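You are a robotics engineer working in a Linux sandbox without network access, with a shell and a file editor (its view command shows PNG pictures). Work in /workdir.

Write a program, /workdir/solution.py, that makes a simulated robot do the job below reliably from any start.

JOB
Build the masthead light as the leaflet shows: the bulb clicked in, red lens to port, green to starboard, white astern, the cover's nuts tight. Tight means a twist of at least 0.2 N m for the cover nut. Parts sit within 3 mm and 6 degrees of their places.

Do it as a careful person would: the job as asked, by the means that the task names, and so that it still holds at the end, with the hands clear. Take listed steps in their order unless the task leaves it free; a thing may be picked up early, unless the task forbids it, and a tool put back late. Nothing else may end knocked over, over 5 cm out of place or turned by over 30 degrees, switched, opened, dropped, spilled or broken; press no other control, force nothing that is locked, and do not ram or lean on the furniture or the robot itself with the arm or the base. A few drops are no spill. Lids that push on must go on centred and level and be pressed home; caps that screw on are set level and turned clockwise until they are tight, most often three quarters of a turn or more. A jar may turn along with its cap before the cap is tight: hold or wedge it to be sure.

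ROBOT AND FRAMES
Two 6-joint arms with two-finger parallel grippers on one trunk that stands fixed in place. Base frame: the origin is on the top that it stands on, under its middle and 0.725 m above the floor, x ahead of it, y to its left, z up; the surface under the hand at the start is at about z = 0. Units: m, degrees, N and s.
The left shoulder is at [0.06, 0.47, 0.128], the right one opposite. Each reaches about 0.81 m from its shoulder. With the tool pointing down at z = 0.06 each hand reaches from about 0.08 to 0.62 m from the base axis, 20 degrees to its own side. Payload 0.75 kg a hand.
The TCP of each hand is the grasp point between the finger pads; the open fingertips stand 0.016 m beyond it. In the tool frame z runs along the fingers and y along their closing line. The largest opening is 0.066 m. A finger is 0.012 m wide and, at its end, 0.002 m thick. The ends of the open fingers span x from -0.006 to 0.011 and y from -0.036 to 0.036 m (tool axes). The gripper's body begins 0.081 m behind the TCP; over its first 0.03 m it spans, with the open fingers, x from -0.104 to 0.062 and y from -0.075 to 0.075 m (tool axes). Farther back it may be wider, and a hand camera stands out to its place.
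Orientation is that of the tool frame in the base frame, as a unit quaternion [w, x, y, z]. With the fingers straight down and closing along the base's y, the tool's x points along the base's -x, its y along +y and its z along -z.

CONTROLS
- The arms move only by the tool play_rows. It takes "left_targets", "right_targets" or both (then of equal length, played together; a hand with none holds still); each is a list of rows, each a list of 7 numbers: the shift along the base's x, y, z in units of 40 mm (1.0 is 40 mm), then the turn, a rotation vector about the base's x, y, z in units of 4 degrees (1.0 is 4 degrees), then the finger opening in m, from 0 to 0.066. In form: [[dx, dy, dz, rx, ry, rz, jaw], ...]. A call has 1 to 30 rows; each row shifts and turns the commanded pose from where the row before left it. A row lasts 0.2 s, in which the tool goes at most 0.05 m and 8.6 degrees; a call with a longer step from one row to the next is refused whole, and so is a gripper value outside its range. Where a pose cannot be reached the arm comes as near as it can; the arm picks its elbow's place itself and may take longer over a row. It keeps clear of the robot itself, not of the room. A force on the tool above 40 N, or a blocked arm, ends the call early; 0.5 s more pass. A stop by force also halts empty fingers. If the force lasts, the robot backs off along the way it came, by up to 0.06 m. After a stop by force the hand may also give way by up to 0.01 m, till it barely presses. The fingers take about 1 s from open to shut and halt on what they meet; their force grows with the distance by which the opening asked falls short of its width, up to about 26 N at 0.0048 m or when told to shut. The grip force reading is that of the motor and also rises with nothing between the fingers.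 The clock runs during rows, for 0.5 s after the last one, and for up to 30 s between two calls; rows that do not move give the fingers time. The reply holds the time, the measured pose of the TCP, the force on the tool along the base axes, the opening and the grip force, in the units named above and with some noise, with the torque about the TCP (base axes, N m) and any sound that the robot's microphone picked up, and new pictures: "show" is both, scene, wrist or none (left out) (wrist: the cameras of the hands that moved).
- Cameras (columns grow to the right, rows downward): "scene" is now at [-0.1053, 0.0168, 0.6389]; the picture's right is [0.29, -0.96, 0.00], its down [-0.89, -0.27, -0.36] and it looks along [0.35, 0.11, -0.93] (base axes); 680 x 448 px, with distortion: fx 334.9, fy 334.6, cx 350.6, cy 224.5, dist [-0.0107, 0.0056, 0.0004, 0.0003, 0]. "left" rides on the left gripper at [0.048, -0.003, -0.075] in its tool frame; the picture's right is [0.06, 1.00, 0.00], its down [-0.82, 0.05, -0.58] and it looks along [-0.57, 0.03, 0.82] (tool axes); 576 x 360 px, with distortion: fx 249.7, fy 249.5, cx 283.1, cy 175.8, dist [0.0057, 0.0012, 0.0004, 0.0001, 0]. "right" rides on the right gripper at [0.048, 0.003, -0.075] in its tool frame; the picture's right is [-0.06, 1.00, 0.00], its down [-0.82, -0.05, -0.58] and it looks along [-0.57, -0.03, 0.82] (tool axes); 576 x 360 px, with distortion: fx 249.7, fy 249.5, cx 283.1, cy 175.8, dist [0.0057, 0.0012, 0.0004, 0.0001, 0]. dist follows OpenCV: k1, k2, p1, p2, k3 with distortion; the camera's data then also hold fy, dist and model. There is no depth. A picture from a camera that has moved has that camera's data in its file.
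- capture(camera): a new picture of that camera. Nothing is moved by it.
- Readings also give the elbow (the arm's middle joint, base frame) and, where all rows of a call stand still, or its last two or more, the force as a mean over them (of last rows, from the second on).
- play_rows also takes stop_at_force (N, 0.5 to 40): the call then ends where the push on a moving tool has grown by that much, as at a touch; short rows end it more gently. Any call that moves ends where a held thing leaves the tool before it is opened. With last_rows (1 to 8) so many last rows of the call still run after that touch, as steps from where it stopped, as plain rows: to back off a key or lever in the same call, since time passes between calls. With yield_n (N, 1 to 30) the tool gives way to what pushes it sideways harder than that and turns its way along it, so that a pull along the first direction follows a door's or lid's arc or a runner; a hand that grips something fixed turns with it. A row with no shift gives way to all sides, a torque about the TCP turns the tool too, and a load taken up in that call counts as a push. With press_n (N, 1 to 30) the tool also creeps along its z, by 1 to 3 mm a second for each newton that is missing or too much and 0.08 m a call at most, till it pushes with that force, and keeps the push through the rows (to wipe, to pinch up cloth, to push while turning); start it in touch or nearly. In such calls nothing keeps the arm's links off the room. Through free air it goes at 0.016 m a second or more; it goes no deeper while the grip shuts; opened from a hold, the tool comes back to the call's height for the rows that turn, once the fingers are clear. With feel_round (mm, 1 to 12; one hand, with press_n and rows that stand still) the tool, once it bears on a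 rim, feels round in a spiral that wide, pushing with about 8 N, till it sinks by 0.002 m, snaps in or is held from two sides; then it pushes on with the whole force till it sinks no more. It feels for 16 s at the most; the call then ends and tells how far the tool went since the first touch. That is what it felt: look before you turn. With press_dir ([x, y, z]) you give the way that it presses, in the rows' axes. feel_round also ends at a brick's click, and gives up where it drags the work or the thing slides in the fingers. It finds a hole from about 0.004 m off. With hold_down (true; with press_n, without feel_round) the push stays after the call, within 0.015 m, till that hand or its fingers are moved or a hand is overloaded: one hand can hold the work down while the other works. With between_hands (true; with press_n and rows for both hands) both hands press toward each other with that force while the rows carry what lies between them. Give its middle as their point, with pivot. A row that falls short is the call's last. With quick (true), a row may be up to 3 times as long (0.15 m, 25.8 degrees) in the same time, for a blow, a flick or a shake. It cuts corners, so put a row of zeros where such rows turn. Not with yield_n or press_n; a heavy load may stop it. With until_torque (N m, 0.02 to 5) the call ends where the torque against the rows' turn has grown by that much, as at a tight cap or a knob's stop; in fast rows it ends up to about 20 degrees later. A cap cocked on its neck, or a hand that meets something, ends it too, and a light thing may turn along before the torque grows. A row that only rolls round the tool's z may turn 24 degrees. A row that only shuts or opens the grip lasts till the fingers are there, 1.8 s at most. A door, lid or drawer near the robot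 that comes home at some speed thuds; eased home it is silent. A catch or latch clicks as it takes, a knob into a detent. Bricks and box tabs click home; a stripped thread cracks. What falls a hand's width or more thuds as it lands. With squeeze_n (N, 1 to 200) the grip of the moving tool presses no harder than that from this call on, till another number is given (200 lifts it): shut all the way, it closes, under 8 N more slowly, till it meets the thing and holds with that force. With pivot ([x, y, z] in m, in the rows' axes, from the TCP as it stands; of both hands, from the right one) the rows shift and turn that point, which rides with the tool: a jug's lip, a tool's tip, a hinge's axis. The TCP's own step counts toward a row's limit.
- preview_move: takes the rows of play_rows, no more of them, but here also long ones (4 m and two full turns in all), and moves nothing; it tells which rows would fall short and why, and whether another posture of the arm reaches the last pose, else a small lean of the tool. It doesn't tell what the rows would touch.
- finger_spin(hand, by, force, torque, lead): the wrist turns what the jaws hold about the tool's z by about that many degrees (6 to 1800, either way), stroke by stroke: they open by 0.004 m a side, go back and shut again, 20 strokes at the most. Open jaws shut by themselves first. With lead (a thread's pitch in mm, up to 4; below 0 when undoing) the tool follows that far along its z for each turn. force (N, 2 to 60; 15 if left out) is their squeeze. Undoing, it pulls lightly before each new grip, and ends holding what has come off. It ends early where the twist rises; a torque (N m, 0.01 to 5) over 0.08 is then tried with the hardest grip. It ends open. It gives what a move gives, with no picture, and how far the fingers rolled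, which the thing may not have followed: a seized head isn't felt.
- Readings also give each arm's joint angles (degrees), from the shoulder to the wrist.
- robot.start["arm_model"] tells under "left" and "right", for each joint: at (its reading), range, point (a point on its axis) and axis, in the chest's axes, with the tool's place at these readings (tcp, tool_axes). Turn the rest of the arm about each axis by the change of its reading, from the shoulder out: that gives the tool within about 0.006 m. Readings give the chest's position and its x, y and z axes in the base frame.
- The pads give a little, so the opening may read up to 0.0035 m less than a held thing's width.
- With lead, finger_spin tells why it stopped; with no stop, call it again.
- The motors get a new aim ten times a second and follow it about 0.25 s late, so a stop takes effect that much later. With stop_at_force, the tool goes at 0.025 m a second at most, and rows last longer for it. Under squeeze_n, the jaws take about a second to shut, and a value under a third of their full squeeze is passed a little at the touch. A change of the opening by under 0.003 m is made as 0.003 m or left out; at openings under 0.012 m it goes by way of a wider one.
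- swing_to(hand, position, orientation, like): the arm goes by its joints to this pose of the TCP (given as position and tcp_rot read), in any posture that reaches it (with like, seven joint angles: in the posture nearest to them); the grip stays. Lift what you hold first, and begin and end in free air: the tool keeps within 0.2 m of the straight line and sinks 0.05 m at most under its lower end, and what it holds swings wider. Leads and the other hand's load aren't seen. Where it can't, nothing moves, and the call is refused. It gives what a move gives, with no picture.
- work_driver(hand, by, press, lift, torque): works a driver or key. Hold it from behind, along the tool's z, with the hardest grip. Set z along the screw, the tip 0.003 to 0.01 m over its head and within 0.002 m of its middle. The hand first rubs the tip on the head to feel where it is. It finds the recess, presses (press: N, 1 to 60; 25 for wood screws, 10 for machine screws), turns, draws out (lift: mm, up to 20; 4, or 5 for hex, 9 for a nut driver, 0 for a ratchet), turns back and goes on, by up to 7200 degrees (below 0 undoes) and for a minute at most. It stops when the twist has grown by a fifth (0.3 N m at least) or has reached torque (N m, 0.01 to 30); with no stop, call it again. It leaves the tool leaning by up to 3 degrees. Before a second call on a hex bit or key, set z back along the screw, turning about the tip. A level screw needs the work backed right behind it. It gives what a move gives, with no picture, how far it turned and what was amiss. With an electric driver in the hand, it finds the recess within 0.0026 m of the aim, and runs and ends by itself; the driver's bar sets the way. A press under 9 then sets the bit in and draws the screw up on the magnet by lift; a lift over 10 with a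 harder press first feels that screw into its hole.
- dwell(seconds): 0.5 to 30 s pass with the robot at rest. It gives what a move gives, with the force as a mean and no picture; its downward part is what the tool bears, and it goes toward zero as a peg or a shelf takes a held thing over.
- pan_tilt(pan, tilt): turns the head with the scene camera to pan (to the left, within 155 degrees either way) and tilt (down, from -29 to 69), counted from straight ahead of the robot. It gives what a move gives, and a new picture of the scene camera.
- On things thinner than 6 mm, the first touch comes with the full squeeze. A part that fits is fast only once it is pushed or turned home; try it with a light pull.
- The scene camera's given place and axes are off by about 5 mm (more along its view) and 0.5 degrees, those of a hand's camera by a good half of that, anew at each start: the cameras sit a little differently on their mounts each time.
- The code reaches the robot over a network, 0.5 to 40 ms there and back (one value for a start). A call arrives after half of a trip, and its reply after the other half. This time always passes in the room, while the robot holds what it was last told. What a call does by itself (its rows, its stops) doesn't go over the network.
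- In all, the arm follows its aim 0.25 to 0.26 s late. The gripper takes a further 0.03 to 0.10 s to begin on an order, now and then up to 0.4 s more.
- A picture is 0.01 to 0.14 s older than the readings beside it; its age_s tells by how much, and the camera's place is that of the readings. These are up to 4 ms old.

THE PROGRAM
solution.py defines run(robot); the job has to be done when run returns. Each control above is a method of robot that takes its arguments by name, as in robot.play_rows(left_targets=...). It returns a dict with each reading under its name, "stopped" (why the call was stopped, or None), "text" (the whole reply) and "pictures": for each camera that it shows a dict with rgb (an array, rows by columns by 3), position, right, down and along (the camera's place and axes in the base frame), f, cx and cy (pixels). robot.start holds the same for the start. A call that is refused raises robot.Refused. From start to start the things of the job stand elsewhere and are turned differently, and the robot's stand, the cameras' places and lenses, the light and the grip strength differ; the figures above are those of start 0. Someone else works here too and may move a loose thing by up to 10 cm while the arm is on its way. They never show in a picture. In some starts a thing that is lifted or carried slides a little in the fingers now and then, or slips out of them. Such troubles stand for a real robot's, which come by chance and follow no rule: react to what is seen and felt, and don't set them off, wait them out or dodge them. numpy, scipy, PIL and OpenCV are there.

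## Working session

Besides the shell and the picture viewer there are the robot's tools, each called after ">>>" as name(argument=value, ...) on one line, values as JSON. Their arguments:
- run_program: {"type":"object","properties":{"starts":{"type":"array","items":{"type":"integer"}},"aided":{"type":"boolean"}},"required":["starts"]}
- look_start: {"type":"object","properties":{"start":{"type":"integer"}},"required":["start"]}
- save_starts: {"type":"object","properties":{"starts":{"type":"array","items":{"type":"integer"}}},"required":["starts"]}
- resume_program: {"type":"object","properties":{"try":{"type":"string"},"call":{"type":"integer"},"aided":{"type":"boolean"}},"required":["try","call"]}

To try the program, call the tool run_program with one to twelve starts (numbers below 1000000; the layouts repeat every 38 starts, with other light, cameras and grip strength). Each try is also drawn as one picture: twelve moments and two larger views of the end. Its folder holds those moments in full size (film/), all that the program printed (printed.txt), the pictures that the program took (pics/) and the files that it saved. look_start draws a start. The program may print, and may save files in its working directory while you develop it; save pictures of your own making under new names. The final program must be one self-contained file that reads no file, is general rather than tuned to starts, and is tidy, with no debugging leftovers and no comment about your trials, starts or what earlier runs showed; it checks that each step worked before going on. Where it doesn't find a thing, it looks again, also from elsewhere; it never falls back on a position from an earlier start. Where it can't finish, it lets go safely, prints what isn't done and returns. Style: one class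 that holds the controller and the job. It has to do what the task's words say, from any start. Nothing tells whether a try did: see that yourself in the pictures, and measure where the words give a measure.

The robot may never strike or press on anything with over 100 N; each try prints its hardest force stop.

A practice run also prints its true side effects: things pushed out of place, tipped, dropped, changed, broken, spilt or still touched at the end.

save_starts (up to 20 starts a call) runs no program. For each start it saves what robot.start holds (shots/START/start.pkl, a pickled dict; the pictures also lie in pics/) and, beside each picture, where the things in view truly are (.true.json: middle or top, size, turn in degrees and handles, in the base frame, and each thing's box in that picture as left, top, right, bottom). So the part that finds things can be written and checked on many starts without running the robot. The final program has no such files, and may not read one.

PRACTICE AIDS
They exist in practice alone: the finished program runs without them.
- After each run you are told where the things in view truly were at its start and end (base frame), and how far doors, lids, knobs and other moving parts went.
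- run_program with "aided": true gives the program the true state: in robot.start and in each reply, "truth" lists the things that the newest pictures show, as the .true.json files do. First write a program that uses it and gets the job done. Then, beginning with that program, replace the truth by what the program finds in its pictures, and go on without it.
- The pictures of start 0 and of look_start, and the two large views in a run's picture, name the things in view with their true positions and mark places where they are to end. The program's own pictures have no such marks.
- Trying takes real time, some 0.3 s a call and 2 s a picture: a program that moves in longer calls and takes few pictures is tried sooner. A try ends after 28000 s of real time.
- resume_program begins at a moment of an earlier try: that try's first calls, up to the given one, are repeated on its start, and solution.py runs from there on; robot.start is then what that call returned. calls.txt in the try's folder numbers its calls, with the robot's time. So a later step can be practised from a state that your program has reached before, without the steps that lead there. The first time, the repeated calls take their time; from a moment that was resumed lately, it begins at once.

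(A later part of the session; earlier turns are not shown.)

```bash
cd /workdir; cat src/a_base.py src/b_parts.py src/c_vision.py
```

```text
"""Builds the masthead light: bulb, red, green and white lens, cover, three nuts.

The scene camera finds the parts. Each arm calibrates itself on the table's
texture and measures a part with its hand camera before and after gripping it.
The arm nearer to the light builds; parts that it cannot take upright are first
moved to a free spot. Lengths are in metres and angles in radians; poses are
4 x 4 matrices.
"""
from collections import Counter
from contextlib import suppress
from itertools import combinations, product
from types import SimpleNamespace as Record

import cv2
import numpy as np
from numpy.linalg import inv, norm
from scipy import ndimage
from scipy.spatial import ConvexHull
from scipy.spatial.transform import Rotation

MM = 0.001
DEG = np.pi / 180
UP = np.array([0.0, 0.0, 1.0])


# ------------------------------------------------------------------ geometry

def pose(turn=(0, 0, 0), place=(0, 0, 0)):
    """Pose from a rotation vector and a position."""
    matrix = np.eye(4)
    matrix[:3, :3] = cv2.Rodrigues(np.array(turn, float))[0]
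    matrix[:3, 3] = place
    return matrix


def about_y(angle):
    return pose((0, angle, 0))


def about_z(angle):
    return pose((0, 0, angle))


def shift(x=0.0, y=0.0, z=0.0):
    return pose(place=(x, y, z))


def nudge(step):
    """Pose from six numbers: a shift, then a rotation vector."""
    return pose(step[3:], step[:3])


def difference(goal, start):
    """Shift and rotation vector, in the outer axes, from one pose to another."""
    turn = Rotation.from_matrix(goal[:3, :3] @ start[:3, :3].T).as_rotvec()
    return np.r_[goal[:3, 3] - start[:3, 3], turn]


def doubts(shifts, turns):
    """Expected size of a pose's error, from mm and degrees."""
    return np.r_[np.ones(3) * shifts * MM, np.ones(3) * turns * DEG]


def apply(matrix, points):
    return points @ matrix[:3, :3].T + matrix[:3, 3]


def tilt(matrix):
    """Angle between a pose's z axis and the vertical."""
    return np.arccos(np.clip(matrix[..., 2, 2], -1, 1))


def upright(matrix):
    return matrix[2, 2] > 0.9


def on_its_side(matrix):
    return abs(matrix[2, 2]) < 0.9


def ramp(values, zero, one):
    return np.clip((values - zero) / (one - zero), 0, 1)


def around(count):
    return np.arange(count) * 2 * np.pi / count


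def arc(radius, angles):
    return radius * np.c_[np.cos(angles), np.sin(angles)]


def circle(radius, centre=(0, 0)):
    return arc(radius, around(24 + int(radius))) + centre


def rectangle(x0, x1, y0, y1):
    return np.array([(x0, y0), (x1, y0), (x1, y1), (x0, y1)])


def rim(outline, height):
    """Corners of a level outline that is given anticlockwise and in mm."""
    return np.array([(x, y, height) for x, y in outline]) * MM


def prism(outline, low, high):
    return np.array([rim(outline, low), rim(outline, high)])


# --------------------------------------------------------------------- parts
# Each kind of part has its origin under its middle, z up as it is fitted.
#   solids   convex pieces of its body
#   cues     colours in which solids stand out from what is around them
#   rims     level edges and, with walls, upright ones, which are fitted to close pictures
#   tint     mixes of red, green and blue in which those edges show
#   axis     x of the upright axis round which its wall curves
#   fallen   what differs in these when it doesn't stand upright
#   rests    poses in which it can lie on the table, upright first
#   grasps   poses of the tool on it; with the final ones it can be fitted
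#   width    what the fingers read on it; opening: how wide they come and go
#   slides   ways in which it may move in the fingers, the likelier first
#   berth    how far outward of its seat it comes down past the posts
#   entry    height over its seat from which it must go straight down
#   inside   height over its seat under which it has surely found the way in

PAD_X = 0.0022
SAG_IN_GRIP = doubts((0, 0, 4), 0)
SWING_IN_GRIP = doubts((3, 0.8, 4), (0.7, 8, 1))


def grasps(yaws, leans, tips, place=np.eye(4), pad=0.0):
    """Tool poses with the pads over a place and the fingertips at a height in mm."""
    return [place @ about_z(yaw) @ shift(z=(tips + 7 * abs(np.cos(lean)) + 6 * abs(np.sin(lean))) * MM)
            @ about_y(np.pi - lean) @ shift(-pad, 0, -0.009)
            for yaw in yaws for lean in np.array(leans) * DEG]


def part_kind(axis=0.0, berth=0.0, tint=np.eye(3), slides=(SAG_IN_GRIP, SWING_IN_GRIP), fallen=(), **fields):
    kind = Record(axis=axis, berth=berth, tint=tint, slides=slides, **fields)
    kind.fallen = Record(**{**vars(kind), **dict(fallen)})
    kind.grasps = np.array(kind.grasps)
    kind.final = (kind.grasps[:, 2, 2] < -0.999) & (norm(kind.grasps[:, :2, 3], axis=1) < 0.005)
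    return kind


def lens(colour, half_angle, tint):
    angles = np.linspace(-half_angle, half_angle, 13) * DEG
    outer, inner = (arc(radius, angles) - (RING, 0) for radius in (RING + 1.6, RING - 1.6))
    wall, brim = ([prism([outer[i], outer[i + 2], inner[i + 2], inner[i]], low, 49.5) for i in range(0, 12, 2)]
                  for low in (0, 42))
    whole = prism(np.r_[outer, inner[::-1]], 0, 49.5)
    places = [shift(-RING * MM) @ about_z(angle * DEG) @ shift(RING * MM) for angle in (0, -28, 28)]
    return part_kind(
        name=colour + " lens", radius=0.04, round=False, width=0.0035, opening=0.028, entry=0.012, inside=0.0052,
        berth=0.005, axis=-RING * MM, tint=[tint], solids=wall, rims=whole, walls=[whole] * 2, rests=[np.eye(4)],
        slides=[doubts((1.5, 1.1, 0.2), (0.9, 3, 1.4))],  # seen edge-on, its height in the fingers doesn't show
        cues=[("grey", wall), ("white", brim)] if colour == "white" else [(colour, wall)],
        grasps=sum((grasps(around(2) + 90 * DEG, range(-40, 41, 10), 28, place, PAD_X) for place in places), []))


RING = 42.5
POSTS = arc(RING, np.array([0, -112.5, 112.5]) * DEG)
PLATE = prism(rectangle(-85, 85, -85, 85), 0, 5)
DISH = prism(circle(57), 37.5, 58)
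LIGHT = Record(
    name="light", radius=0.085, round=False, axis=0.0, tint=np.eye(3), rests=[np.eye(4)],
    solids=[PLATE, DISH] + [prism(circle(4, post), 58, 116) for post in POSTS],
    rims=[rim(rectangle(-84.5, 84.5, -84.5, 84.5), 4.8), rim(circle(12.3), 62)], walls=[],
    cues=[("dark", [DISH]), ("plain", [PLATE]), ("red", [prism(rectangle(-18, 42, 63, 81), 5, 5)]),
          ("green", [prism(rectangle(-18, 42, -81, -63), 5, 5)])])

BULB_BODY = prism(circle(10.7), 17, 43)
BULB_FOOT = prism(circle(7.5), 0, 17)
BULB = part_kind(
    name="bulb", radius=0.016, round=True, width=0.0195, opening=0.038, entry=0.015, inside=0.008,
    solids=[BULB_BODY, BULB_FOOT], rims=[BULB_BODY[0], rim(circle(9.6), 44)], walls=[BULB_BODY],
    rests=[np.eye(4), shift(-0.028, 0, 0.0103) @ about_y(90 * DEG)],
    cues=[("white", [BULB_BODY]), ("plain", [BULB_BODY, BULB_FOOT]), ("yellow", [BULB_BODY])],
    fallen=dict(rims=[BULB_FOOT[0], BULB_BODY[0], rim(circle(9.6), 44)], walls=[BULB_BODY, BULB_FOOT]),
    grasps=grasps(around(18), range(-90, 91, 15), 24))

COVER_DISC = prism(circle(56.6), 0, 6)
ARROW = prism([(15, -8.5), (32, 0), (15, 8.5)], 6.1, 6.1)
COVER = part_kind(
    name="cover", radius=0.057, round=False, width=0.023, opening=0.046, entry=0.0185, inside=0.004,
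    solids=[COVER_DISC, prism(circle(12), 6, 19)], rests=[np.eye(4)],
    rims=[*COVER_DISC, ARROW[1]] + [rim(circle(3.9, post), 6) for post in POSTS], walls=[],
    cues=[("plain", [COVER_DISC]), ("dark", [COVER_DISC]), ("bright", [ARROW])],
    slides=[doubts((1, 0.5, 2), 0.3), SWING_IN_GRIP], grasps=grasps(around(18), range(-40, 41, 10), 8.5))
COVER.final &= COVER.grasps[:, 0, 0] > 0.7  # the hand camera must see the arrow

NUT_HEAD = prism(circle(12), 12.4, 22.5)
NUT_NECK = prism(circle(6.7), 0.4, 12.4)
NUT_FLIP = shift(z=0.023) @ about_y(np.pi)
NUT = part_kind(
    name="nut", radius=0.014, round=True, width=0.0235, opening=0.038, entry=0.0125, inside=0.0085,
    solids=[NUT_HEAD, NUT_NECK], walls=[NUT_HEAD, NUT_NECK],
    rims=[*prism(circle(11.7), 12.4, 23.5), NUT_NECK[0], *prism(circle(3.4), 0, 23)],
    rests=[np.eye(4), shift(-0.0145, 0, 0.012) @ about_y(90 * DEG), shift(-0.013, 0, 0.006) @ about_y(66 * DEG),
           NUT_FLIP],
    cues=[("plain", [prism(circle(12), 20, 23)]), ("dark", [prism(circle(3.4), 23, 23)])],
    fallen=dict(cues=[("plain", [NUT_HEAD, NUT_NECK]), ("shiny", [prism(circle(13), 0, 25)])]),
    grasps=(grasps(around(18), range(-50, 51, 10), 7) + grasps(around(18), (-110, -90, -70, 70, 90, 110), 11)
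            + grasps(around(18), (-45, -20, 0, 20, 45), 2.8, NUT_FLIP)))

RED = lens("red", 49.3, (0.5, -0.5, 0))
GREEN = lens("green", 49.3, (-0.5, 0.65, -0.15))
WHITE = lens("white", 60.7, (0.6, 0.2, 0))

# The leaflet's steps: each part with its seat on the light, whose x points to the bow.
STEPS = ([(BULB, shift(z=0.05))]
         + [(kind, about_z(bearing * DEG) @ shift(RING * MM, 0, 0.05))
            for kind, bearing in ((RED, 56.25), (GREEN, -56.25), (WHITE, 180))]
         + [(COVER, shift(z=0.101))]
         + [(NUT, shift(*post * MM, 0.107)) for post in POSTS])


# -------------------------------------------------------------------- vision
# A plan is a picture redrawn on a grid in the table's plane.

CELL = 0.002
CORNER = np.array([-0.06, -0.56])
GRID = np.dstack(np.meshgrid(CORNER[0] + CELL * np.arange(400),
                             CORNER[1] + CELL * np.arange(610), 0.0))
FINGER = np.r_[prism(rectangle(-2.5, 9.5, -0.3, 3.5), 17, 17)[0], prism(rectangle(-30, 26, 3, 36), -60, -60)[0]]


def project(picture, points):
    local = apply(inv(picture.pose), points)
    x, y = (local[..., i] / np.maximum(local[..., 2], 1e-3) for i in (0, 1))
    k1, k2, p1, p2 = picture.distortion[:4]
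    square = np.minimum(x * x + y * y, 4)
    gain = 1 + k1 * square + k2 * square ** 2 + 2 * p1 * y + 2 * p2 * x
    bent = np.stack([x * gain + p2 * square, y * gain + p1 * square], -1)
    return bent * picture.focal + picture.centre


def sample(image, pixels):
    return cv2.remap(image, pixels.astype(np.float32), None, cv2.INTER_LINEAR,
                     borderMode=cv2.BORDER_REPLICATE)


def behind(corners, eye, points):
    """Which points a convex solid hides from an eye; those on its near side aren't hidden."""
    faces = np.unique(ConvexHull(corners.reshape(-1, 3)).equations.round(6), axis=0)
    start, end = (place @ faces[:, :3].T + faces[:, 3] + 0.3 * MM for place in (eye, points))
    share = start / np.where(start == end, 1e-9, start - end)
    enters = np.where(start >= end, share, 0).max(1)
    return enters < np.where(start < end, share, 1).min(1, initial=1)


def in_sight(picture, points):
    """Which points lie inside the picture and not behind a finger."""
    pixels = project(picture, points)
    seen = np.all((pixels > 3) & (pixels < np.array(picture.image.shape[1::-1]) - 4), -1)
    for side in (-1, 1) if picture.arm else ():
        seen[seen] = ~behind((FINGER + (0, picture.width / 2, 0)) * (1, side, 1), picture.arm.camera[:3, 3],
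                             apply(picture.arm.camera @ inv(picture.pose), points[seen]))
    return seen


def to_cells(points):
    return (points[..., :2] - CORNER) / CELL


def cast(picture, points):
    """Where the camera sees points against the table."""
    eye = picture.pose[:3, 3]
    return eye + (points - eye) * eye[2] / np.maximum(eye[2] - points[..., 2:], 0.01)


def draw(solids, size=GRID.shape[:2]):
    """Mask of convex solids whose corners are given in cells."""
    mask = np.zeros(size, np.uint8)
    for corners in solids:
        cv2.fillConvexPoly(mask, cv2.convexHull(np.round(corners.reshape(-1, 2) * 16).astype(np.int32)), 1, shift=4)
    return mask


def silhouette(picture, part):
    return draw([to_cells(cast(picture, apply(part.pose, solid))) for solid in part.kind.solids]) > 0


def distance_to(mask):
    return cv2.distanceTransform((~mask).view(np.uint8), cv2.DIST_L2, 5) * CELL


def thick_parts(mask, radius):
    """What is left of a mask where a disc fits into it."""
    return distance_to(distance_to(~mask) > radius) <= radius


def disc(radius):
    return cv2.getStructuringElement(cv2.MORPH_ELLIPSE, (2 * round(radius / CELL) + 1,) * 2)


def blur(image, sigma):
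    return cv2.GaussianBlur(image.astype(np.float32), (0, 0), sigma)


def make_plan(picture):
    """Colour maps of a picture, relative to the table's own colour."""
    seen = in_sight(picture, GRID)
    red, green, blue = cv2.split(sample(np.log(blur(picture.image, 0.5)), project(picture, GRID)))
    level = (red + green + blue) / 3
    table = seen & (blue - red >= np.percentile((blue - red)[seen], 60))
    warm, lime = (tone - np.median(tone[table]) for tone in (red - blue, green - (red + blue) / 2))
    level -= np.median(level[table])
    foreign = ramp(warm + 0.2 * np.maximum(level - blur(level, 10) - 0.1, 0), 0.10, 0.21)
    plain = foreign * ramp(warm, 0.75, 0.6)
    maps = {"warm": warm, "plain": plain, "grey": plain * ramp(warm, 0.4, 0.3),
            "bright": level / 0.8, "dark": -level / 0.3, "shiny": ramp(abs(level - blur(level, 2)), 0.015, 0.05),
            "white": plain * ramp(level, 0.05, 0.35), "yellow": 4 * plain * ramp(warm, 0.30, 0.50) * (lime > 0),
            "red": ramp(red - green, 0.25, 0.55), "green": ramp(lime, 0.10, 0.30) * (green > red)}
    return Record(picture=picture, seen=seen, maps=maps, covered=blur(foreign + maps["green"], 1) > 0.7)


def match(plan, kind, rest, near, reach):
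    """Best score and pose of a part, turned as given, within reach of a point."""
    where = shift(*near) @ rest
    steps = round(reach / CELL)
    score = 1.0
    for colour, solids in (kind if upright(rest) else kind.fallen).cues:
        rims = [to_cells(cast(plan.picture, apply(where, solid))) for solid in solids]
        low = np.floor(np.hstack(rims).min((0, 1))) - 4
        size = (np.ceil(np.hstack(rims).max((0, 1))) - low + 5).astype(int)
        fine = draw([(rim - low) * 3 + 1 for rim in rims], size[::-1] * 3).astype(np.float32)
        inside = cv2.resize(fine, size, interpolation=cv2.INTER_AREA)
        outside = cv2.dilate(inside, disc(0.006)) - inside
        window = [cv2.getRectSubPix(image, size + 2 * steps, low + (size - 1) / 2)
                  for image in (plan.maps[colour], plan.seen.view(np.uint8))]
        values, seen = window[0], window[1].astype(np.float32)
        means, shares = [], []
        for mask in (inside, outside):
            shares.append(cv2.matchTemplate(seen, mask / mask.sum(), cv2.TM_CCORR))
            means.append(cv2.matchTemplate(values * seen, mask / mask.sum(), cv2.TM_CCORR)
                         / np.maximum(shares[-1], 1e-3))
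        score *= np.tanh(1.5 * np.maximum(means[0] - means[1], 0.03)) * ramp(np.minimum(*shares), 0.15, 0.7)
    row, column = np.unravel_index(score.argmax(), score.shape)
    return (score.max() ** (1 / len(kind.cues)),
            shift((column - steps) * CELL, (row - steps) * CELL) @ where)


def resting(kind, where, score):
    """A part that rests on the table in a pose."""
    rest = min(kind.rests, key=lambda rest: abs(tilt(rest) - tilt(where)))
    spot = (where @ inv(rest))[:2, 3]
    return Record(kind=kind, pose=where, rest=rest, spot=spot, first_seen=spot, score=score)


def sightings(plan, kind, near, reach):
    """The best sighting of a part near a point in each of its resting poses, best first."""
    found = []
    for rest in kind.rests:
        symmetric = kind.round and not on_its_side(rest)
        spot, span, yaws = near, reach, around(1 if symmetric else 18)
        for spread in (10, 6, 2):
            tries = [(*match(plan, kind, about_z(yaw) @ rest, spot, span), yaw) for yaw in yaws]
            score, where, yaw = max(tries, key=lambda entry: entry[0])
            spot, span = (where @ inv(rest))[:2, 3], 0.01
            yaws = [yaw] if symmetric else yaw + np.arange(-2, 3) * spread * DEG
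            if score < 0.25:
                break
        found.append(resting(kind, where, score if upright(rest) else score - 0.03))
    return sorted(found, key=lambda part: -part.score)


def detect(plan, kind, least):
    """Sightings of a kind of part anywhere in a plan, best first."""
    colour = plan.maps[kind.cues[0][0]] * plan.seen
    sigma = 0.45 * kind.radius / CELL
    blobs = blur(colour, sigma) - blur(colour, 2 * sigma)
    peaks = blobs == ndimage.maximum_filter(blobs, round(1.5 * kind.radius / CELL))
    peaks &= blobs > max(0.02, 0.15 * blobs.max())
    seeds = GRID[peaks][np.argsort(-blobs[peaks])][:40]
    found = []
    for part in sorted((sightings(plan, kind, seed[:2], 0.02 + kind.radius / 2)[0] for seed in seeds),
                       key=lambda part: -part.score):
        if part.score > least and all(norm(part.spot - other.spot) > 0.02 for other in found):
            found.append(part)
    return found


def edge_points(edges):
    """Points every 2 mm along edges, each paired with its edge's direction."""
    along = edges[:, 1] - edges[:, 0]
    counts = np.ceil(norm(along, axis=1) / (2 * MM)).astype(int)
    shares = np.concatenate([(np.arange(count) + 0.5) / count for count in counts])
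    along = np.repeat(along, counts, 0)
    return np.stack([np.repeat(edges[:, 0], counts, 0) + shares[:, None] * along,
                     along / norm(along, axis=1, keepdims=True)], 1)


def outline(kind, eye):
    """The edge points of a part that an eye sees, all in the part's own frame."""
    edges = [np.stack([corners, np.roll(corners, -1, 0)], 1) for corners in kind.rims]
    for low, high in kind.walls:
        facing = np.sum(np.cross(np.roll(low, -1, 0) - low, UP) * (eye - low), 1) > 0
        edges.append(np.stack([low, high], 1)[facing != np.roll(facing, 1)])
    points = edge_points(np.vstack(edges))
    for solid in kind.solids:
        points = points[~behind(solid, eye, points[:, 0])]
    return points


def edge_gaps(picture, edges, tint, where, pivot, span):
    """For edge points: pixels to the nearest edge in the picture, its strength, the
    point's weight, and how the pixels change when the pose is nudged about a pivot."""
    edges = edges[in_sight(picture, apply(where, edges[:, 0]))]
    if not len(edges):
        return np.zeros(0), np.zeros(0), np.zeros(0), np.zeros((0, 6))
    points = apply(where, edges[:, 0])
    pixels = project(picture, points)
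    tangents = project(picture, apply(where, edges[:, 0] + MM * edges[:, 1])) - pixels
    lengths = norm(tangents, axis=1)
    tangents /= lengths[:, None] + 1e-12
    normals = tangents[:, ::-1] * (1, -1)
    slopes = np.array([np.sum((project(picture, apply(pivot @ nudge(step) @ inv(pivot), points)) - pixels) * normals, 1)
                       for step in 1e-5 * np.eye(6)]).T / 1e-5
    steps = np.arange(-round(4 * span) - 4, round(4 * span) + 5) / 2
    across = pixels[:, None] + steps[:, None] * normals[:, None]
    profile = sum(sample(picture.image, across + side * tangents[:, None]) for side in (-1, 0, 1)) / 3
    steepness = 2 * norm(ndimage.gaussian_filter1d(profile @ np.transpose(tint), 1.2, axis=1, order=1), axis=2)
    before, middle, after = steepness[:, :-2], steepness[:, 1:-1], steepness[:, 2:]
    contrast = middle / profile[:, 1:-1].mean(2)
    merit = (middle >= np.maximum(before, after)) * np.tanh(contrast / 0.3) * np.exp(-0.5 * (steps[1:-1] / span) ** 2)
    best = np.arange(len(points)), merit.argmax(1)
    fraction = (before - after)[best] / np.minimum((before - 2 * middle + after)[best], -1e-6) / 4
    return steps[1:-1][best[1]] + fraction, ramp(contrast[best], 0.02, 0.08), np.minimum(lengths, 1), slopes


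def fit(pictures, edges_from, tint, where, pivot, motions, span, start=None):
    """Nudges a pose about a pivot till its edges lie on those in the pictures.

    edges_from gives the edge points that an eye sees, motions the likely nudges, span
    the likely gaps in pixels, start how much of each motion to begin with. Returns the
    pose, the share of the edges that were found, and how much of each motion it took.
    """
    amounts = np.zeros(len(motions)) if start is None else start
    for reach in np.r_[np.geomspace(span, 1.2, 6), 1.2]:
        now = pivot @ nudge(amounts @ motions) @ inv(pivot) @ where
        found = [edge_gaps(picture, edges_from(apply(inv(now), picture.pose[:3, 3])), tint, now, pivot, reach)
                 for picture in pictures]
        gaps, strength, lengths, slopes = (np.concatenate(column) for column in zip(*found))
        slopes = slopes @ motions.T
        for _ in range(4):
            weighted = slopes.T * lengths * strength / (1 + (gaps / (0.6 * reach)) ** 2) ** 2 / (0.6 * reach) ** 2
            step = np.linalg.solve(weighted @ slopes + np.eye(len(motions)), weighted @ gaps - amounts)
            amounts, gaps = amounts + step, gaps - slopes @ step
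    support = np.sum(lengths * strength * ramp(abs(gaps), 1.4, 0.6)) / max(lengths.sum(), 20)
    return pivot @ nudge(amounts @ motions) @ inv(pivot) @ where, support, amounts


def measure(pictures, kind, where, pivot, doubt, span=4):
    """Fits a part from several first guesses; returns the best pose and its support.

    doubt is the likely error in the pivot's axes; the part may also have turned about its axis.
    """
    axis = inv(pivot) @ where @ shift(kind.axis)
    spin = np.r_[np.cross(axis[:3, 3], axis[:3, 2]), axis[:3, 2]] * 4 * DEG * (doubt[0] > 0 and not kind.round)
    motions = np.array([motion for motion in (*np.diag(doubt), spin) if motion.any()])
    large = np.any(abs(motions) > doubts(1, 1.5), 1)
    starts = [None] + [size * step for step in np.eye(len(motions))[large] for size in (-2.6, -1.3, 1.3, 2.6)]
    if kind.axis:
        starts += [side * size * np.eye(len(motions))[-1] for size in (3.7, 4.8, 5.9, 7) for side in (-1, 1)]
    fits = [fit(pictures, lambda eye: outline(kind, eye), kind.tint, where, pivot, motions, span, start)
            for start in starts]
    if 'D' in globals(): show(pictures, kind, where, max(fits, key=lambda result: result[1] - 0.012 * norm(result[2]))[:2], pivot, doubt, span)  #DBG
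    return max(fits, key=lambda result: result[1] - 0.012 * norm(result[2]))[:2]


def recognise(picture, part):
    """Measures a part in a close picture, however it rests on the table; returns it and its support."""
    kind, fits = part.kind, []
    height = 3 * (kind is COVER)  # only the cover is so large that its size shows its distance
    guesses = [guess for guess in sightings(make_plan(picture), kind, part.spot, 0.025) if guess.score > 0.25]
    for guess in sorted(guesses + [resting(kind, part.pose, 0.3)], key=lambda guess: on_its_side(guess.pose)):
        lying, pivot = on_its_side(guess.pose), shift(*guess.spot)
        for yaw in around(10 if lying else 1):
            if not (lying and any(support > 0.7 and not on_its_side(where) for where, support, _ in fits)):
                where = pivot @ about_z(yaw) @ inv(pivot) @ guess.pose
                fits.append((*measure([picture], kind.fallen if lying else kind, where, pivot,
                                      doubts((3, 3, height), (0, 0, 7 * lying))), guess.score))
    where, support, score = max(fits, key=lambda entry: entry[1] + 0.2 * entry[2])
    return resting(kind, where, score), support
```

```bash
cd /workdir; cat src/d_arm.py src/e_plan.py
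```

```text
# ----------------------------------------------------------------------- arm

UPPER_ARM = np.array([0.0595, 0.0, 0.3])
FOREARM = 0.3
HAND = 0.1997
REACH = 0.598  # of the wrist from the shoulder, the elbow still a little bent
FULL_REACH = 0.604
JOINT_LOW = np.array([-170, -100, 5, -80, 12, -165]) * DEG
JOINT_HIGH = np.array([170, 67, 170, 80, 120, 165]) * DEG
SAG = np.array([0, 0, 0.4, 0, 0.1, 0]) * DEG
SAG_RANGE = np.array([0.35, 0.9, 0.9, 0.35, 0.6, 0.4]) * DEG
PLAY = np.array([0.12, 0.1, 0.25, 0.12, 0.2, 0.15]) * DEG
ROW_UNITS = doubts(40, 4)
TOLERANCE = doubts((0.3, 0.3, 1.2), (0.5, 0.5, 0.4))


def make_arm(side):
    sign = -1 if side == "left" else 1
    return Record(side=side, signs=np.array([sign, 1, 1, sign, 1, sign]),
                  shoulder=shift(0.06, -sign * 0.47, 0.128), offsets=np.zeros(6), foot=np.eye(4),
                  sag=SAG, calibrated=False, jaw=0.066, load=None, barred=[])


def forward(arm, joints):
    """Tool pose as the robot reckons it from its joint angles."""
    q = joints * arm.signs
    return (arm.shoulder @ about_z(q[0]) @ about_y(q[1]) @ pose((0, q[2], 0), UPPER_ARM)
            @ pose(q[3] * UP, FOREARM * UP) @ about_y(q[4]) @ pose(q[5] * UP, HAND * UP))


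def backward(arm, tools):
    """Inverse of forward for one or many poses; out of reach, the arm is stretched."""
    x, y, z = (tools[..., :3, 3] - HAND * tools[..., :3, 2] - arm.shoulder[:3, 3]).T
    upper, crank = norm(UPPER_ARM), np.arctan2(UPPER_ARM[0], UPPER_ARM[2])
    bend = np.arccos(np.clip((x * x + y * y + z * z - upper ** 2 - FOREARM ** 2) / (2 * upper * FOREARM), -1, 1))
    waist = np.arctan2(y, x)
    lift = np.arctan2(np.hypot(x, y), z) - np.arctan2(FOREARM * np.sin(bend), upper + FOREARM * np.cos(bend))
    rest = Rotation.from_euler("ZY", np.stack([waist, lift + bend], -1)).inv().as_matrix() @ tools[..., :3, :3]
    return arm.signs * np.stack([waist, lift - crank, bend + crank, np.arctan2(rest[..., 1, 2], rest[..., 0, 2]),
                                 tilt(rest), np.arctan2(rest[..., 2, 1], -rest[..., 2, 0])], -1)


def true_pose(arm, joints):
    return arm.foot @ forward(arm, joints + arm.offsets)


def joints_for(arm, tool):
    return backward(arm, inv(arm.foot) @ tool) - arm.offsets


def stretch(arm, tools):
    """Distance from the shoulder to the wrist."""
    return norm(tools[..., :3, 3] - HAND * tools[..., :3, 2] - (arm.foot @ arm.shoulder)[:3, 3], axis=-1)


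def bearing_of(arm, place):
    return np.arctan2(place[1] - arm.shoulder[1, 3], place[0] - arm.shoulder[0, 3])


def pointing_down(arm, place, roll=0.0, lean=0.0):
    """Tool pose at a place, pointing outward by lean and rolled about its own axis."""
    return shift(*place) @ about_z(bearing_of(arm, place)) @ about_y(np.pi - lean) @ about_z(roll)


def within_reach(arm, tool, reach=REACH):
    """The tool's pose, pointed outward as far as it takes to get there."""
    lean = Rotation.from_rotvec(0.5 * DEG * -about_z(bearing_of(arm, tool[:3, 3]))[:3, 1]).as_matrix()
    tool = tool.copy()
    for _ in range(140):
        if stretch(arm, tool) < reach and joints_for(arm, tool)[4] < JOINT_HIGH[4]:
            break
        tool[:3, :3] = lean @ tool[:3, :3]
    return tool


def aim(arm, joints, way=np.zeros(6), push=0.0):
    """The pose to command so that joints moving a given way come to rest at these angles.

    push is a downward force in N.
    """
    lever = norm(forward(arm, joints)[:2, 3] - arm.shoulder[:2, 3])
    aimed = joints - arm.sag + way * PLAY
    aimed[1] += lever * ((1.2 * way[1] - 2.0) * DEG + push / 265)
    aimed[2] += (lever - apply(about_y(joints[1]), UPPER_ARM)[0]) * push / 227
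    return forward(arm, aimed)


def correction(arm, goal):
    """A step toward a goal close by. Joints move in jerks, so it uses as few as will do."""
    tip = arm.load.held if arm.load else shift(z=0.01)
    now = true_pose(arm, arm.joints) @ tip
    miss = difference(goal @ tip, now) / TOLERANCE
    slopes = np.array([difference(true_pose(arm, arm.joints + step) @ tip, now) / TOLERANCE
                       for step in 1e-4 * np.eye(6)]).T / 1e-4
    jerk = np.sum(slopes ** 2, 0)
    options = []
    for used in np.array(list(product((0, 1), repeat=6))):
        active = slopes * used
        step = np.linalg.solve(active.T @ active + np.diag(0.003 * jerk), active.T @ miss)
        effort = jerk @ (used * (0.07 * DEG) ** 2 + 0.003 * step ** 2)
        options.append((np.sum((miss - slopes @ step) ** 2) + effort, step))
    return min(options, key=lambda option: option[0])[1], abs(miss).max()


# --------------------------------------------------------------- calibration

# Errors of the joints, of the camera's mount and of the arm's foot.
ARM_DOUBT = np.r_[np.array([1, 1, 1, 2, 4, 4]) * DEG, doubts(0.3, 0.3), doubts((15, 15, 4), (0.4, 0.4, 0))]
FINGER_EDGES = np.array([[(8.8, 3.4, 14), (15.8, 17.55, -20)], [(-1.87, 0.2, 14), (-19.5, 5.1, -35)],
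                         [(7, 0.05, 15.95), (-2, 0.05, 15.95)]]) * MM


def camera_on_hand(arm, pictures):
    """The camera's pose on the tool, from the fingers' outline in its pictures."""
    average = Record(**vars(pictures[0]))
    average.image = np.mean([picture.image for picture in pictures], 0)
    average.pose, average.arm = np.eye(4), None
    finger = FINGER_EDGES + (0, average.width / 2, 0)
    edges = edge_points(np.r_[finger, finger * (1, -1, 1)])
    fits = [fit([average], lambda eye: edges, np.eye(3), inv(arm.told_camera), np.eye(4), np.diag(doubts(3, 0.3)), 10,
                np.r_[start, 0, 0, 0]) for start in product(range(-2, 3), range(-2, 3), (-3, 0, 3))]
    return inv(max(fits, key=lambda result: result[1])[0])


def table_texture(picture, light):
    """The mottling of the bare table in a picture's plan; zero elsewhere."""
    plan = make_plan(picture)
    bare = distance_to(~plan.seen | plan.covered | silhouette(picture, light)) > 0.006
    near, wide = (blur(plan.maps["warm"] * bare, sigma) / (blur(bare, sigma) + 1e-6) for sigma in (0.8, 4))
    return np.clip(near - wide, -0.04, 0.04) * bare


def pair_up(first, second, half, reach):
    """Places of the same patches of table in two textures; sizes in cells."""
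    size = 2 * half + 1
    shared = cv2.blur(((first != 0) & (second != 0)).astype(np.float32), (size, size)) > 0.75
    pairs = []
    for y, x in (np.argwhere(shared[::half, ::half]) * half).tolist():
        score = cv2.matchTemplate(cv2.getRectSubPix(second, (size + 2 * reach,) * 2, (x, y)),
                                  cv2.getRectSubPix(first, (size, size), (x, y)), cv2.TM_CCORR_NORMED)
        _, best, _, (i, j) = cv2.minMaxLoc(score)
        if best > 0.6 and 0 < min(i, j) and max(i, j) < 2 * reach:
            before, after = np.array([[score[j, i + side], score[j + side, i]] for side in (-1, 1)])
            peak = (i, j) + 0.5 * (before - after) / (before + after - 2 * best - 1e-9)
            pairs.append([GRID[y, x], GRID[y, x] + np.r_[peak - reach, 0] * CELL])
    return np.reshape(pairs, (-1, 2, 3))


def adjust(arm, views, pairs, scene_pose, scene_doubt):
    """Fits an arm's errors and the views' poses so that paired places coincide.

    The last view is the scene's. Returns how many pairs agree in each view.
    """
    index = np.repeat(list(pairs), [len(places) for places in pairs.values()], axis=0)
    start = np.array([view.pose for view in views])[index]
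    rays = np.einsum("npji,npj->npi", start[..., :3, :3], np.vstack(list(pairs.values())) - start[..., :3, 3])

    def poses(errors):
        arm.offsets = errors[:6]
        arm.foot = arm.shoulder @ nudge(errors[12:18]) @ inv(arm.shoulder)
        camera = nudge(errors[6:12]) @ arm.camera
        cameras = [true_pose(arm, view.joints) @ camera for view in views[:-1]] + [scene_pose]
        return np.array([view @ nudge(own) for view, own in zip(cameras, errors[18:].reshape(-1, 6))])

    def gaps(errors):
        cameras = poses(errors)[index]
        sight = np.einsum("npij,npj->npi", cameras[..., :3, :3], rays)
        places = cameras[..., :2, 3] - sight[..., :2] * cameras[..., 2:3, 3] / sight[..., 2:]
        return (places[:, 0] - places[:, 1]) / (0.002 * norm(cameras[..., 2:3, 3], axis=1))

    doubt = np.r_[ARM_DOUBT, np.tile(doubts(0.15, 0.03), len(views) - 1), scene_doubt]
    scaled, unit = np.zeros(len(doubt)), np.eye(len(doubt))
    for tolerance in (30, 10, 3, 1.5, 1.5):
        gap = gaps(scaled * doubt)
        weight = 1 / np.sqrt(1 + (norm(gap, axis=1, keepdims=True) / tolerance) ** 2)
        slopes = np.array([((gaps((scaled + 1e-3 * step) * doubt) - gap) * weight).ravel() / 1e-3 for step in unit])
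        scaled -= np.linalg.solve(slopes @ slopes.T + unit, slopes @ (gap * weight).ravel() + scaled)
    errors = scaled * doubt
    agree = norm(gaps(errors), axis=1) < 2
    for view, fitted in zip(views, poses(errors)):
        view.pose = fitted
    arm.camera = nudge(errors[6:12]) @ arm.camera
    arm.dbg = (errors, np.sqrt(np.diag(inv(slopes @ slopes.T + unit))) * doubt, np.median(norm(gap, axis=1)))  #DBG
    return np.bincount(index[agree].ravel(), minlength=len(views))


def calibrate(arm, pictures, scene, scene_doubt, light):
    """Finds an arm's errors from pictures of the table; tells whether it could."""
    views, scene_pose = pictures + [scene], scene.pose
    camera = camera_on_hand(arm, pictures)
    for half, reach in ((16, 28), (10, 3)):
        arm.camera = camera
        textures = [table_texture(view, light) for view in views]
        pairs = {(i, j): pair_up(textures[i], textures[j], half, reach)
                 for i, j in combinations(range(len(views)), 2)}
        counts = adjust(arm, views, pairs, scene_pose, scene_doubt)
        say("cal", arm.side, counts, "median %.2f" % arm.dbg[2], "\n   ", arm.dbg[0][:18] / np.r_[[DEG] * 6, UNIT, UNIT], "\n   ", arm.dbg[1][:18] / np.r_[[DEG] * 6, UNIT, UNIT])  #DBG
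    return np.median(counts) > 40 and counts[-1] > 20


# ------------------------------------------------------------------ planning

MARGINS = np.array([0.002, 0.006, 0.012, 0.022])
MARGIN_COSTS = np.array([np.inf, 3.0, 0.7, 0.2])
STEP_COST = 2.0


def from_point(x, y):
    return np.hypot(GRID[..., 0] - x, GRID[..., 1] - y)


def robot_heights(arms):
    """Height map of the camera's post and the arms' feet."""
    post = np.hypot(np.maximum(GRID[..., 0], 0), GRID[..., 1])
    heights = np.maximum(0.06 * (post < 0.056), 0.6 * (post < 0.03))
    for arm in arms:
        distance = from_point(*arm.shoulder[:2, 3])
        heights = np.maximum.reduce([heights, 0.025 * (distance < 0.115), 0.17 * (distance < 0.07)])
    return heights


def leaflet_heights(plan, light):
    """Height map of the leaflets, which lean back behind the light and are wider than any part."""
    covered = ndimage.grey_closing(plan.seen & plan.covered, 9) & (GRID[..., 0] > light.pose[0, 3] + 0.09)
    leaflets = ndimage.grey_opening(covered, 55)
    return np.minimum(2.0 * CELL * np.cumsum(np.maximum.accumulate(leaflets, 1), 1), 0.275)


def pot_heights(plan):
    """Height map of pots and cups."""
    thick = thick_parts(plan.seen & plan.covered & (plan.maps["warm"] < 0.7), 0.016)
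    labels, count = ndimage.label(thick)
    warmth = ndimage.mean(plan.maps["warm"], labels, np.arange(count + 1))
    radius = ndimage.maximum(distance_to(~thick), labels, np.arange(count + 1))
    return 0.085 * (thick & ((warmth > 0.3) | (radius > 0.03))[labels])


def block_heights(plan):
    """Height map of wooden blocks."""
    return 0.015 * (distance_to(thick_parts(plan.seen & (plan.maps["warm"] > 0.65), 0.006)) < 0.003)


def with_parts(heights, parts):
    for part in parts:
        for solid in part.kind.solids:
            corners = apply(part.pose, solid)
            heights = np.maximum(heights, draw([to_cells(corners)]) * corners[..., 2].max())
    return heights


def widened(heights):
    """The height map grown by each of the margins; the table itself isn't raised."""
    grown = np.dstack([cv2.dilate(heights.astype(np.float32), disc(margin)) for margin in MARGINS])
    return np.where(grown > 0, grown + MARGINS / 2, 0.001)


def hand_points(opening):
    """Points on the fingers, their rail, the camera, the bracket and the wrist."""
    points = []
    for z in np.linspace(0.016, -0.064, 11):
        taper = min(0.47 * (0.016 - z), 0.03)
        half, thick = 0.006 + taper, 0.003 + taper
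        points += [(PAD_X + x, side * (opening / 2 + y), z)
                   for x in np.linspace(-half, half, 4) for y in (0, thick) for side in (-1, 1)]
    for x0, x1, half, z in ((-22, 22, 75, -68), (22, 62, 12, -68), (-100, -60, 25, -92),
                            (-118, -60, 25, -115), (-35, 35, 35, -150), (-35, 35, 35, -220)):
        points += [(x * MM, y * MM, z * MM) for x in np.linspace(x0, x1, 3)
                   for y in np.linspace(-half, half, 2 + half // 8)]
    return np.array(points)


def grasp_costs(arm, kind, tools, obstacles):
    """How awkward it is to grasp a part with each of some tool poses; infinite if impossible."""
    joints, length = joints_for(arm, tools), stretch(arm, tools)
    wrists = tools[:, :2, 3] - HAND * tools[:, :2, 2]
    from_post = norm(np.linspace(arm.shoulder[:2, 3], wrists, 12), axis=2).min(0)
    possible = (np.all((joints > JOINT_LOW) & (joints < JOINT_HIGH), 1) & (length < REACH) & (from_post > 0.075)
                & (abs(tools[:, 2, 1]) < 0.1) & (tools[:, 2, 2] < -0.4))
    points = hand_points(kind.opening) @ tools[possible, :3, :3].swapaxes(1, 2) + tools[possible, None, :3, 3]
    cells = np.clip(np.round(to_cells(points)).astype(int), 0, np.array(GRID.shape[1::-1]) - 1)
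    touches = np.any(obstacles[cells[..., 1], cells[..., 0]] > points[..., 2:], 1)
    costs = np.full(len(tools), np.inf)
    costs[possible] = np.where(touches, MARGIN_COSTS, 0).sum(1)
    for barred in arm.barred:
        costs += 4 * ((norm(tools[:, :2, 3] - barred[:2, 3], axis=1) < 0.01)
                      & (norm(tools[:, :3, :3] - barred[:3, :3], axis=(1, 2)) < 0.2))
    return (costs + 0.8 * (np.pi - tilt(tools)) + 0.04 * abs(joints[:, 5]) + 0.3 * abs(joints[:, 3])
            + 1.5 * ramp(length, 0.57, REACH) ** 2)


def plan_leg(arms, part, seat, direct, obstacles, spots):
    """The first leg of the cheapest way that takes a part to its seat by the first arm.

    Returns the cost, the arm, the grasp and the pose on the table that the leg
    ends in, which is None if it ends in the seat; only a direct way may do so.
    """
    kind = part.kind
    roll = abs(joints_for(arms[0], seat @ kind.grasps)[:, 5])
    seating = np.full((len(arms), 1, len(roll)), np.inf)
    seating[0] = np.where(kind.final & (roll < JOINT_HIGH[5] - 8 * DEG), 0.04 * roll * (not kind.round), np.inf)

    def costs_at(poses):
        return (np.array([[grasp_costs(arm, kind, where @ kind.grasps, obstacles) for where in poses] for arm in arms])
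                + 10 * norm(kind.grasps[:, :2, 3], axis=1))

    first = costs_at([part.pose])
    stops, onward = [], seating
    if spots and (not direct or np.min(first + seating) > STEP_COST):
        stops = [shift(*spot) @ about_z(yaw) @ rest for spot in spots for yaw in around(12)
                 for rest in kind.rests[:1 if upright(part.pose) else 2]]
        costs = costs_at(stops)
        for _ in range(3):
            remaining = np.min(costs + onward.min(1, keepdims=True), (0, 2), keepdims=True) + STEP_COST
            onward = np.hstack([seating, costs + remaining])
    total = first + onward
    total[:, 0] += 0 if direct else np.inf
    arm, stop, grasp = np.unravel_index(total.argmin(), total.shape)
    return Record(cost=total.min(), part=part, arm=arms[arm], grasp=kind.grasps[grasp], stop=([None] + stops)[stop])
```

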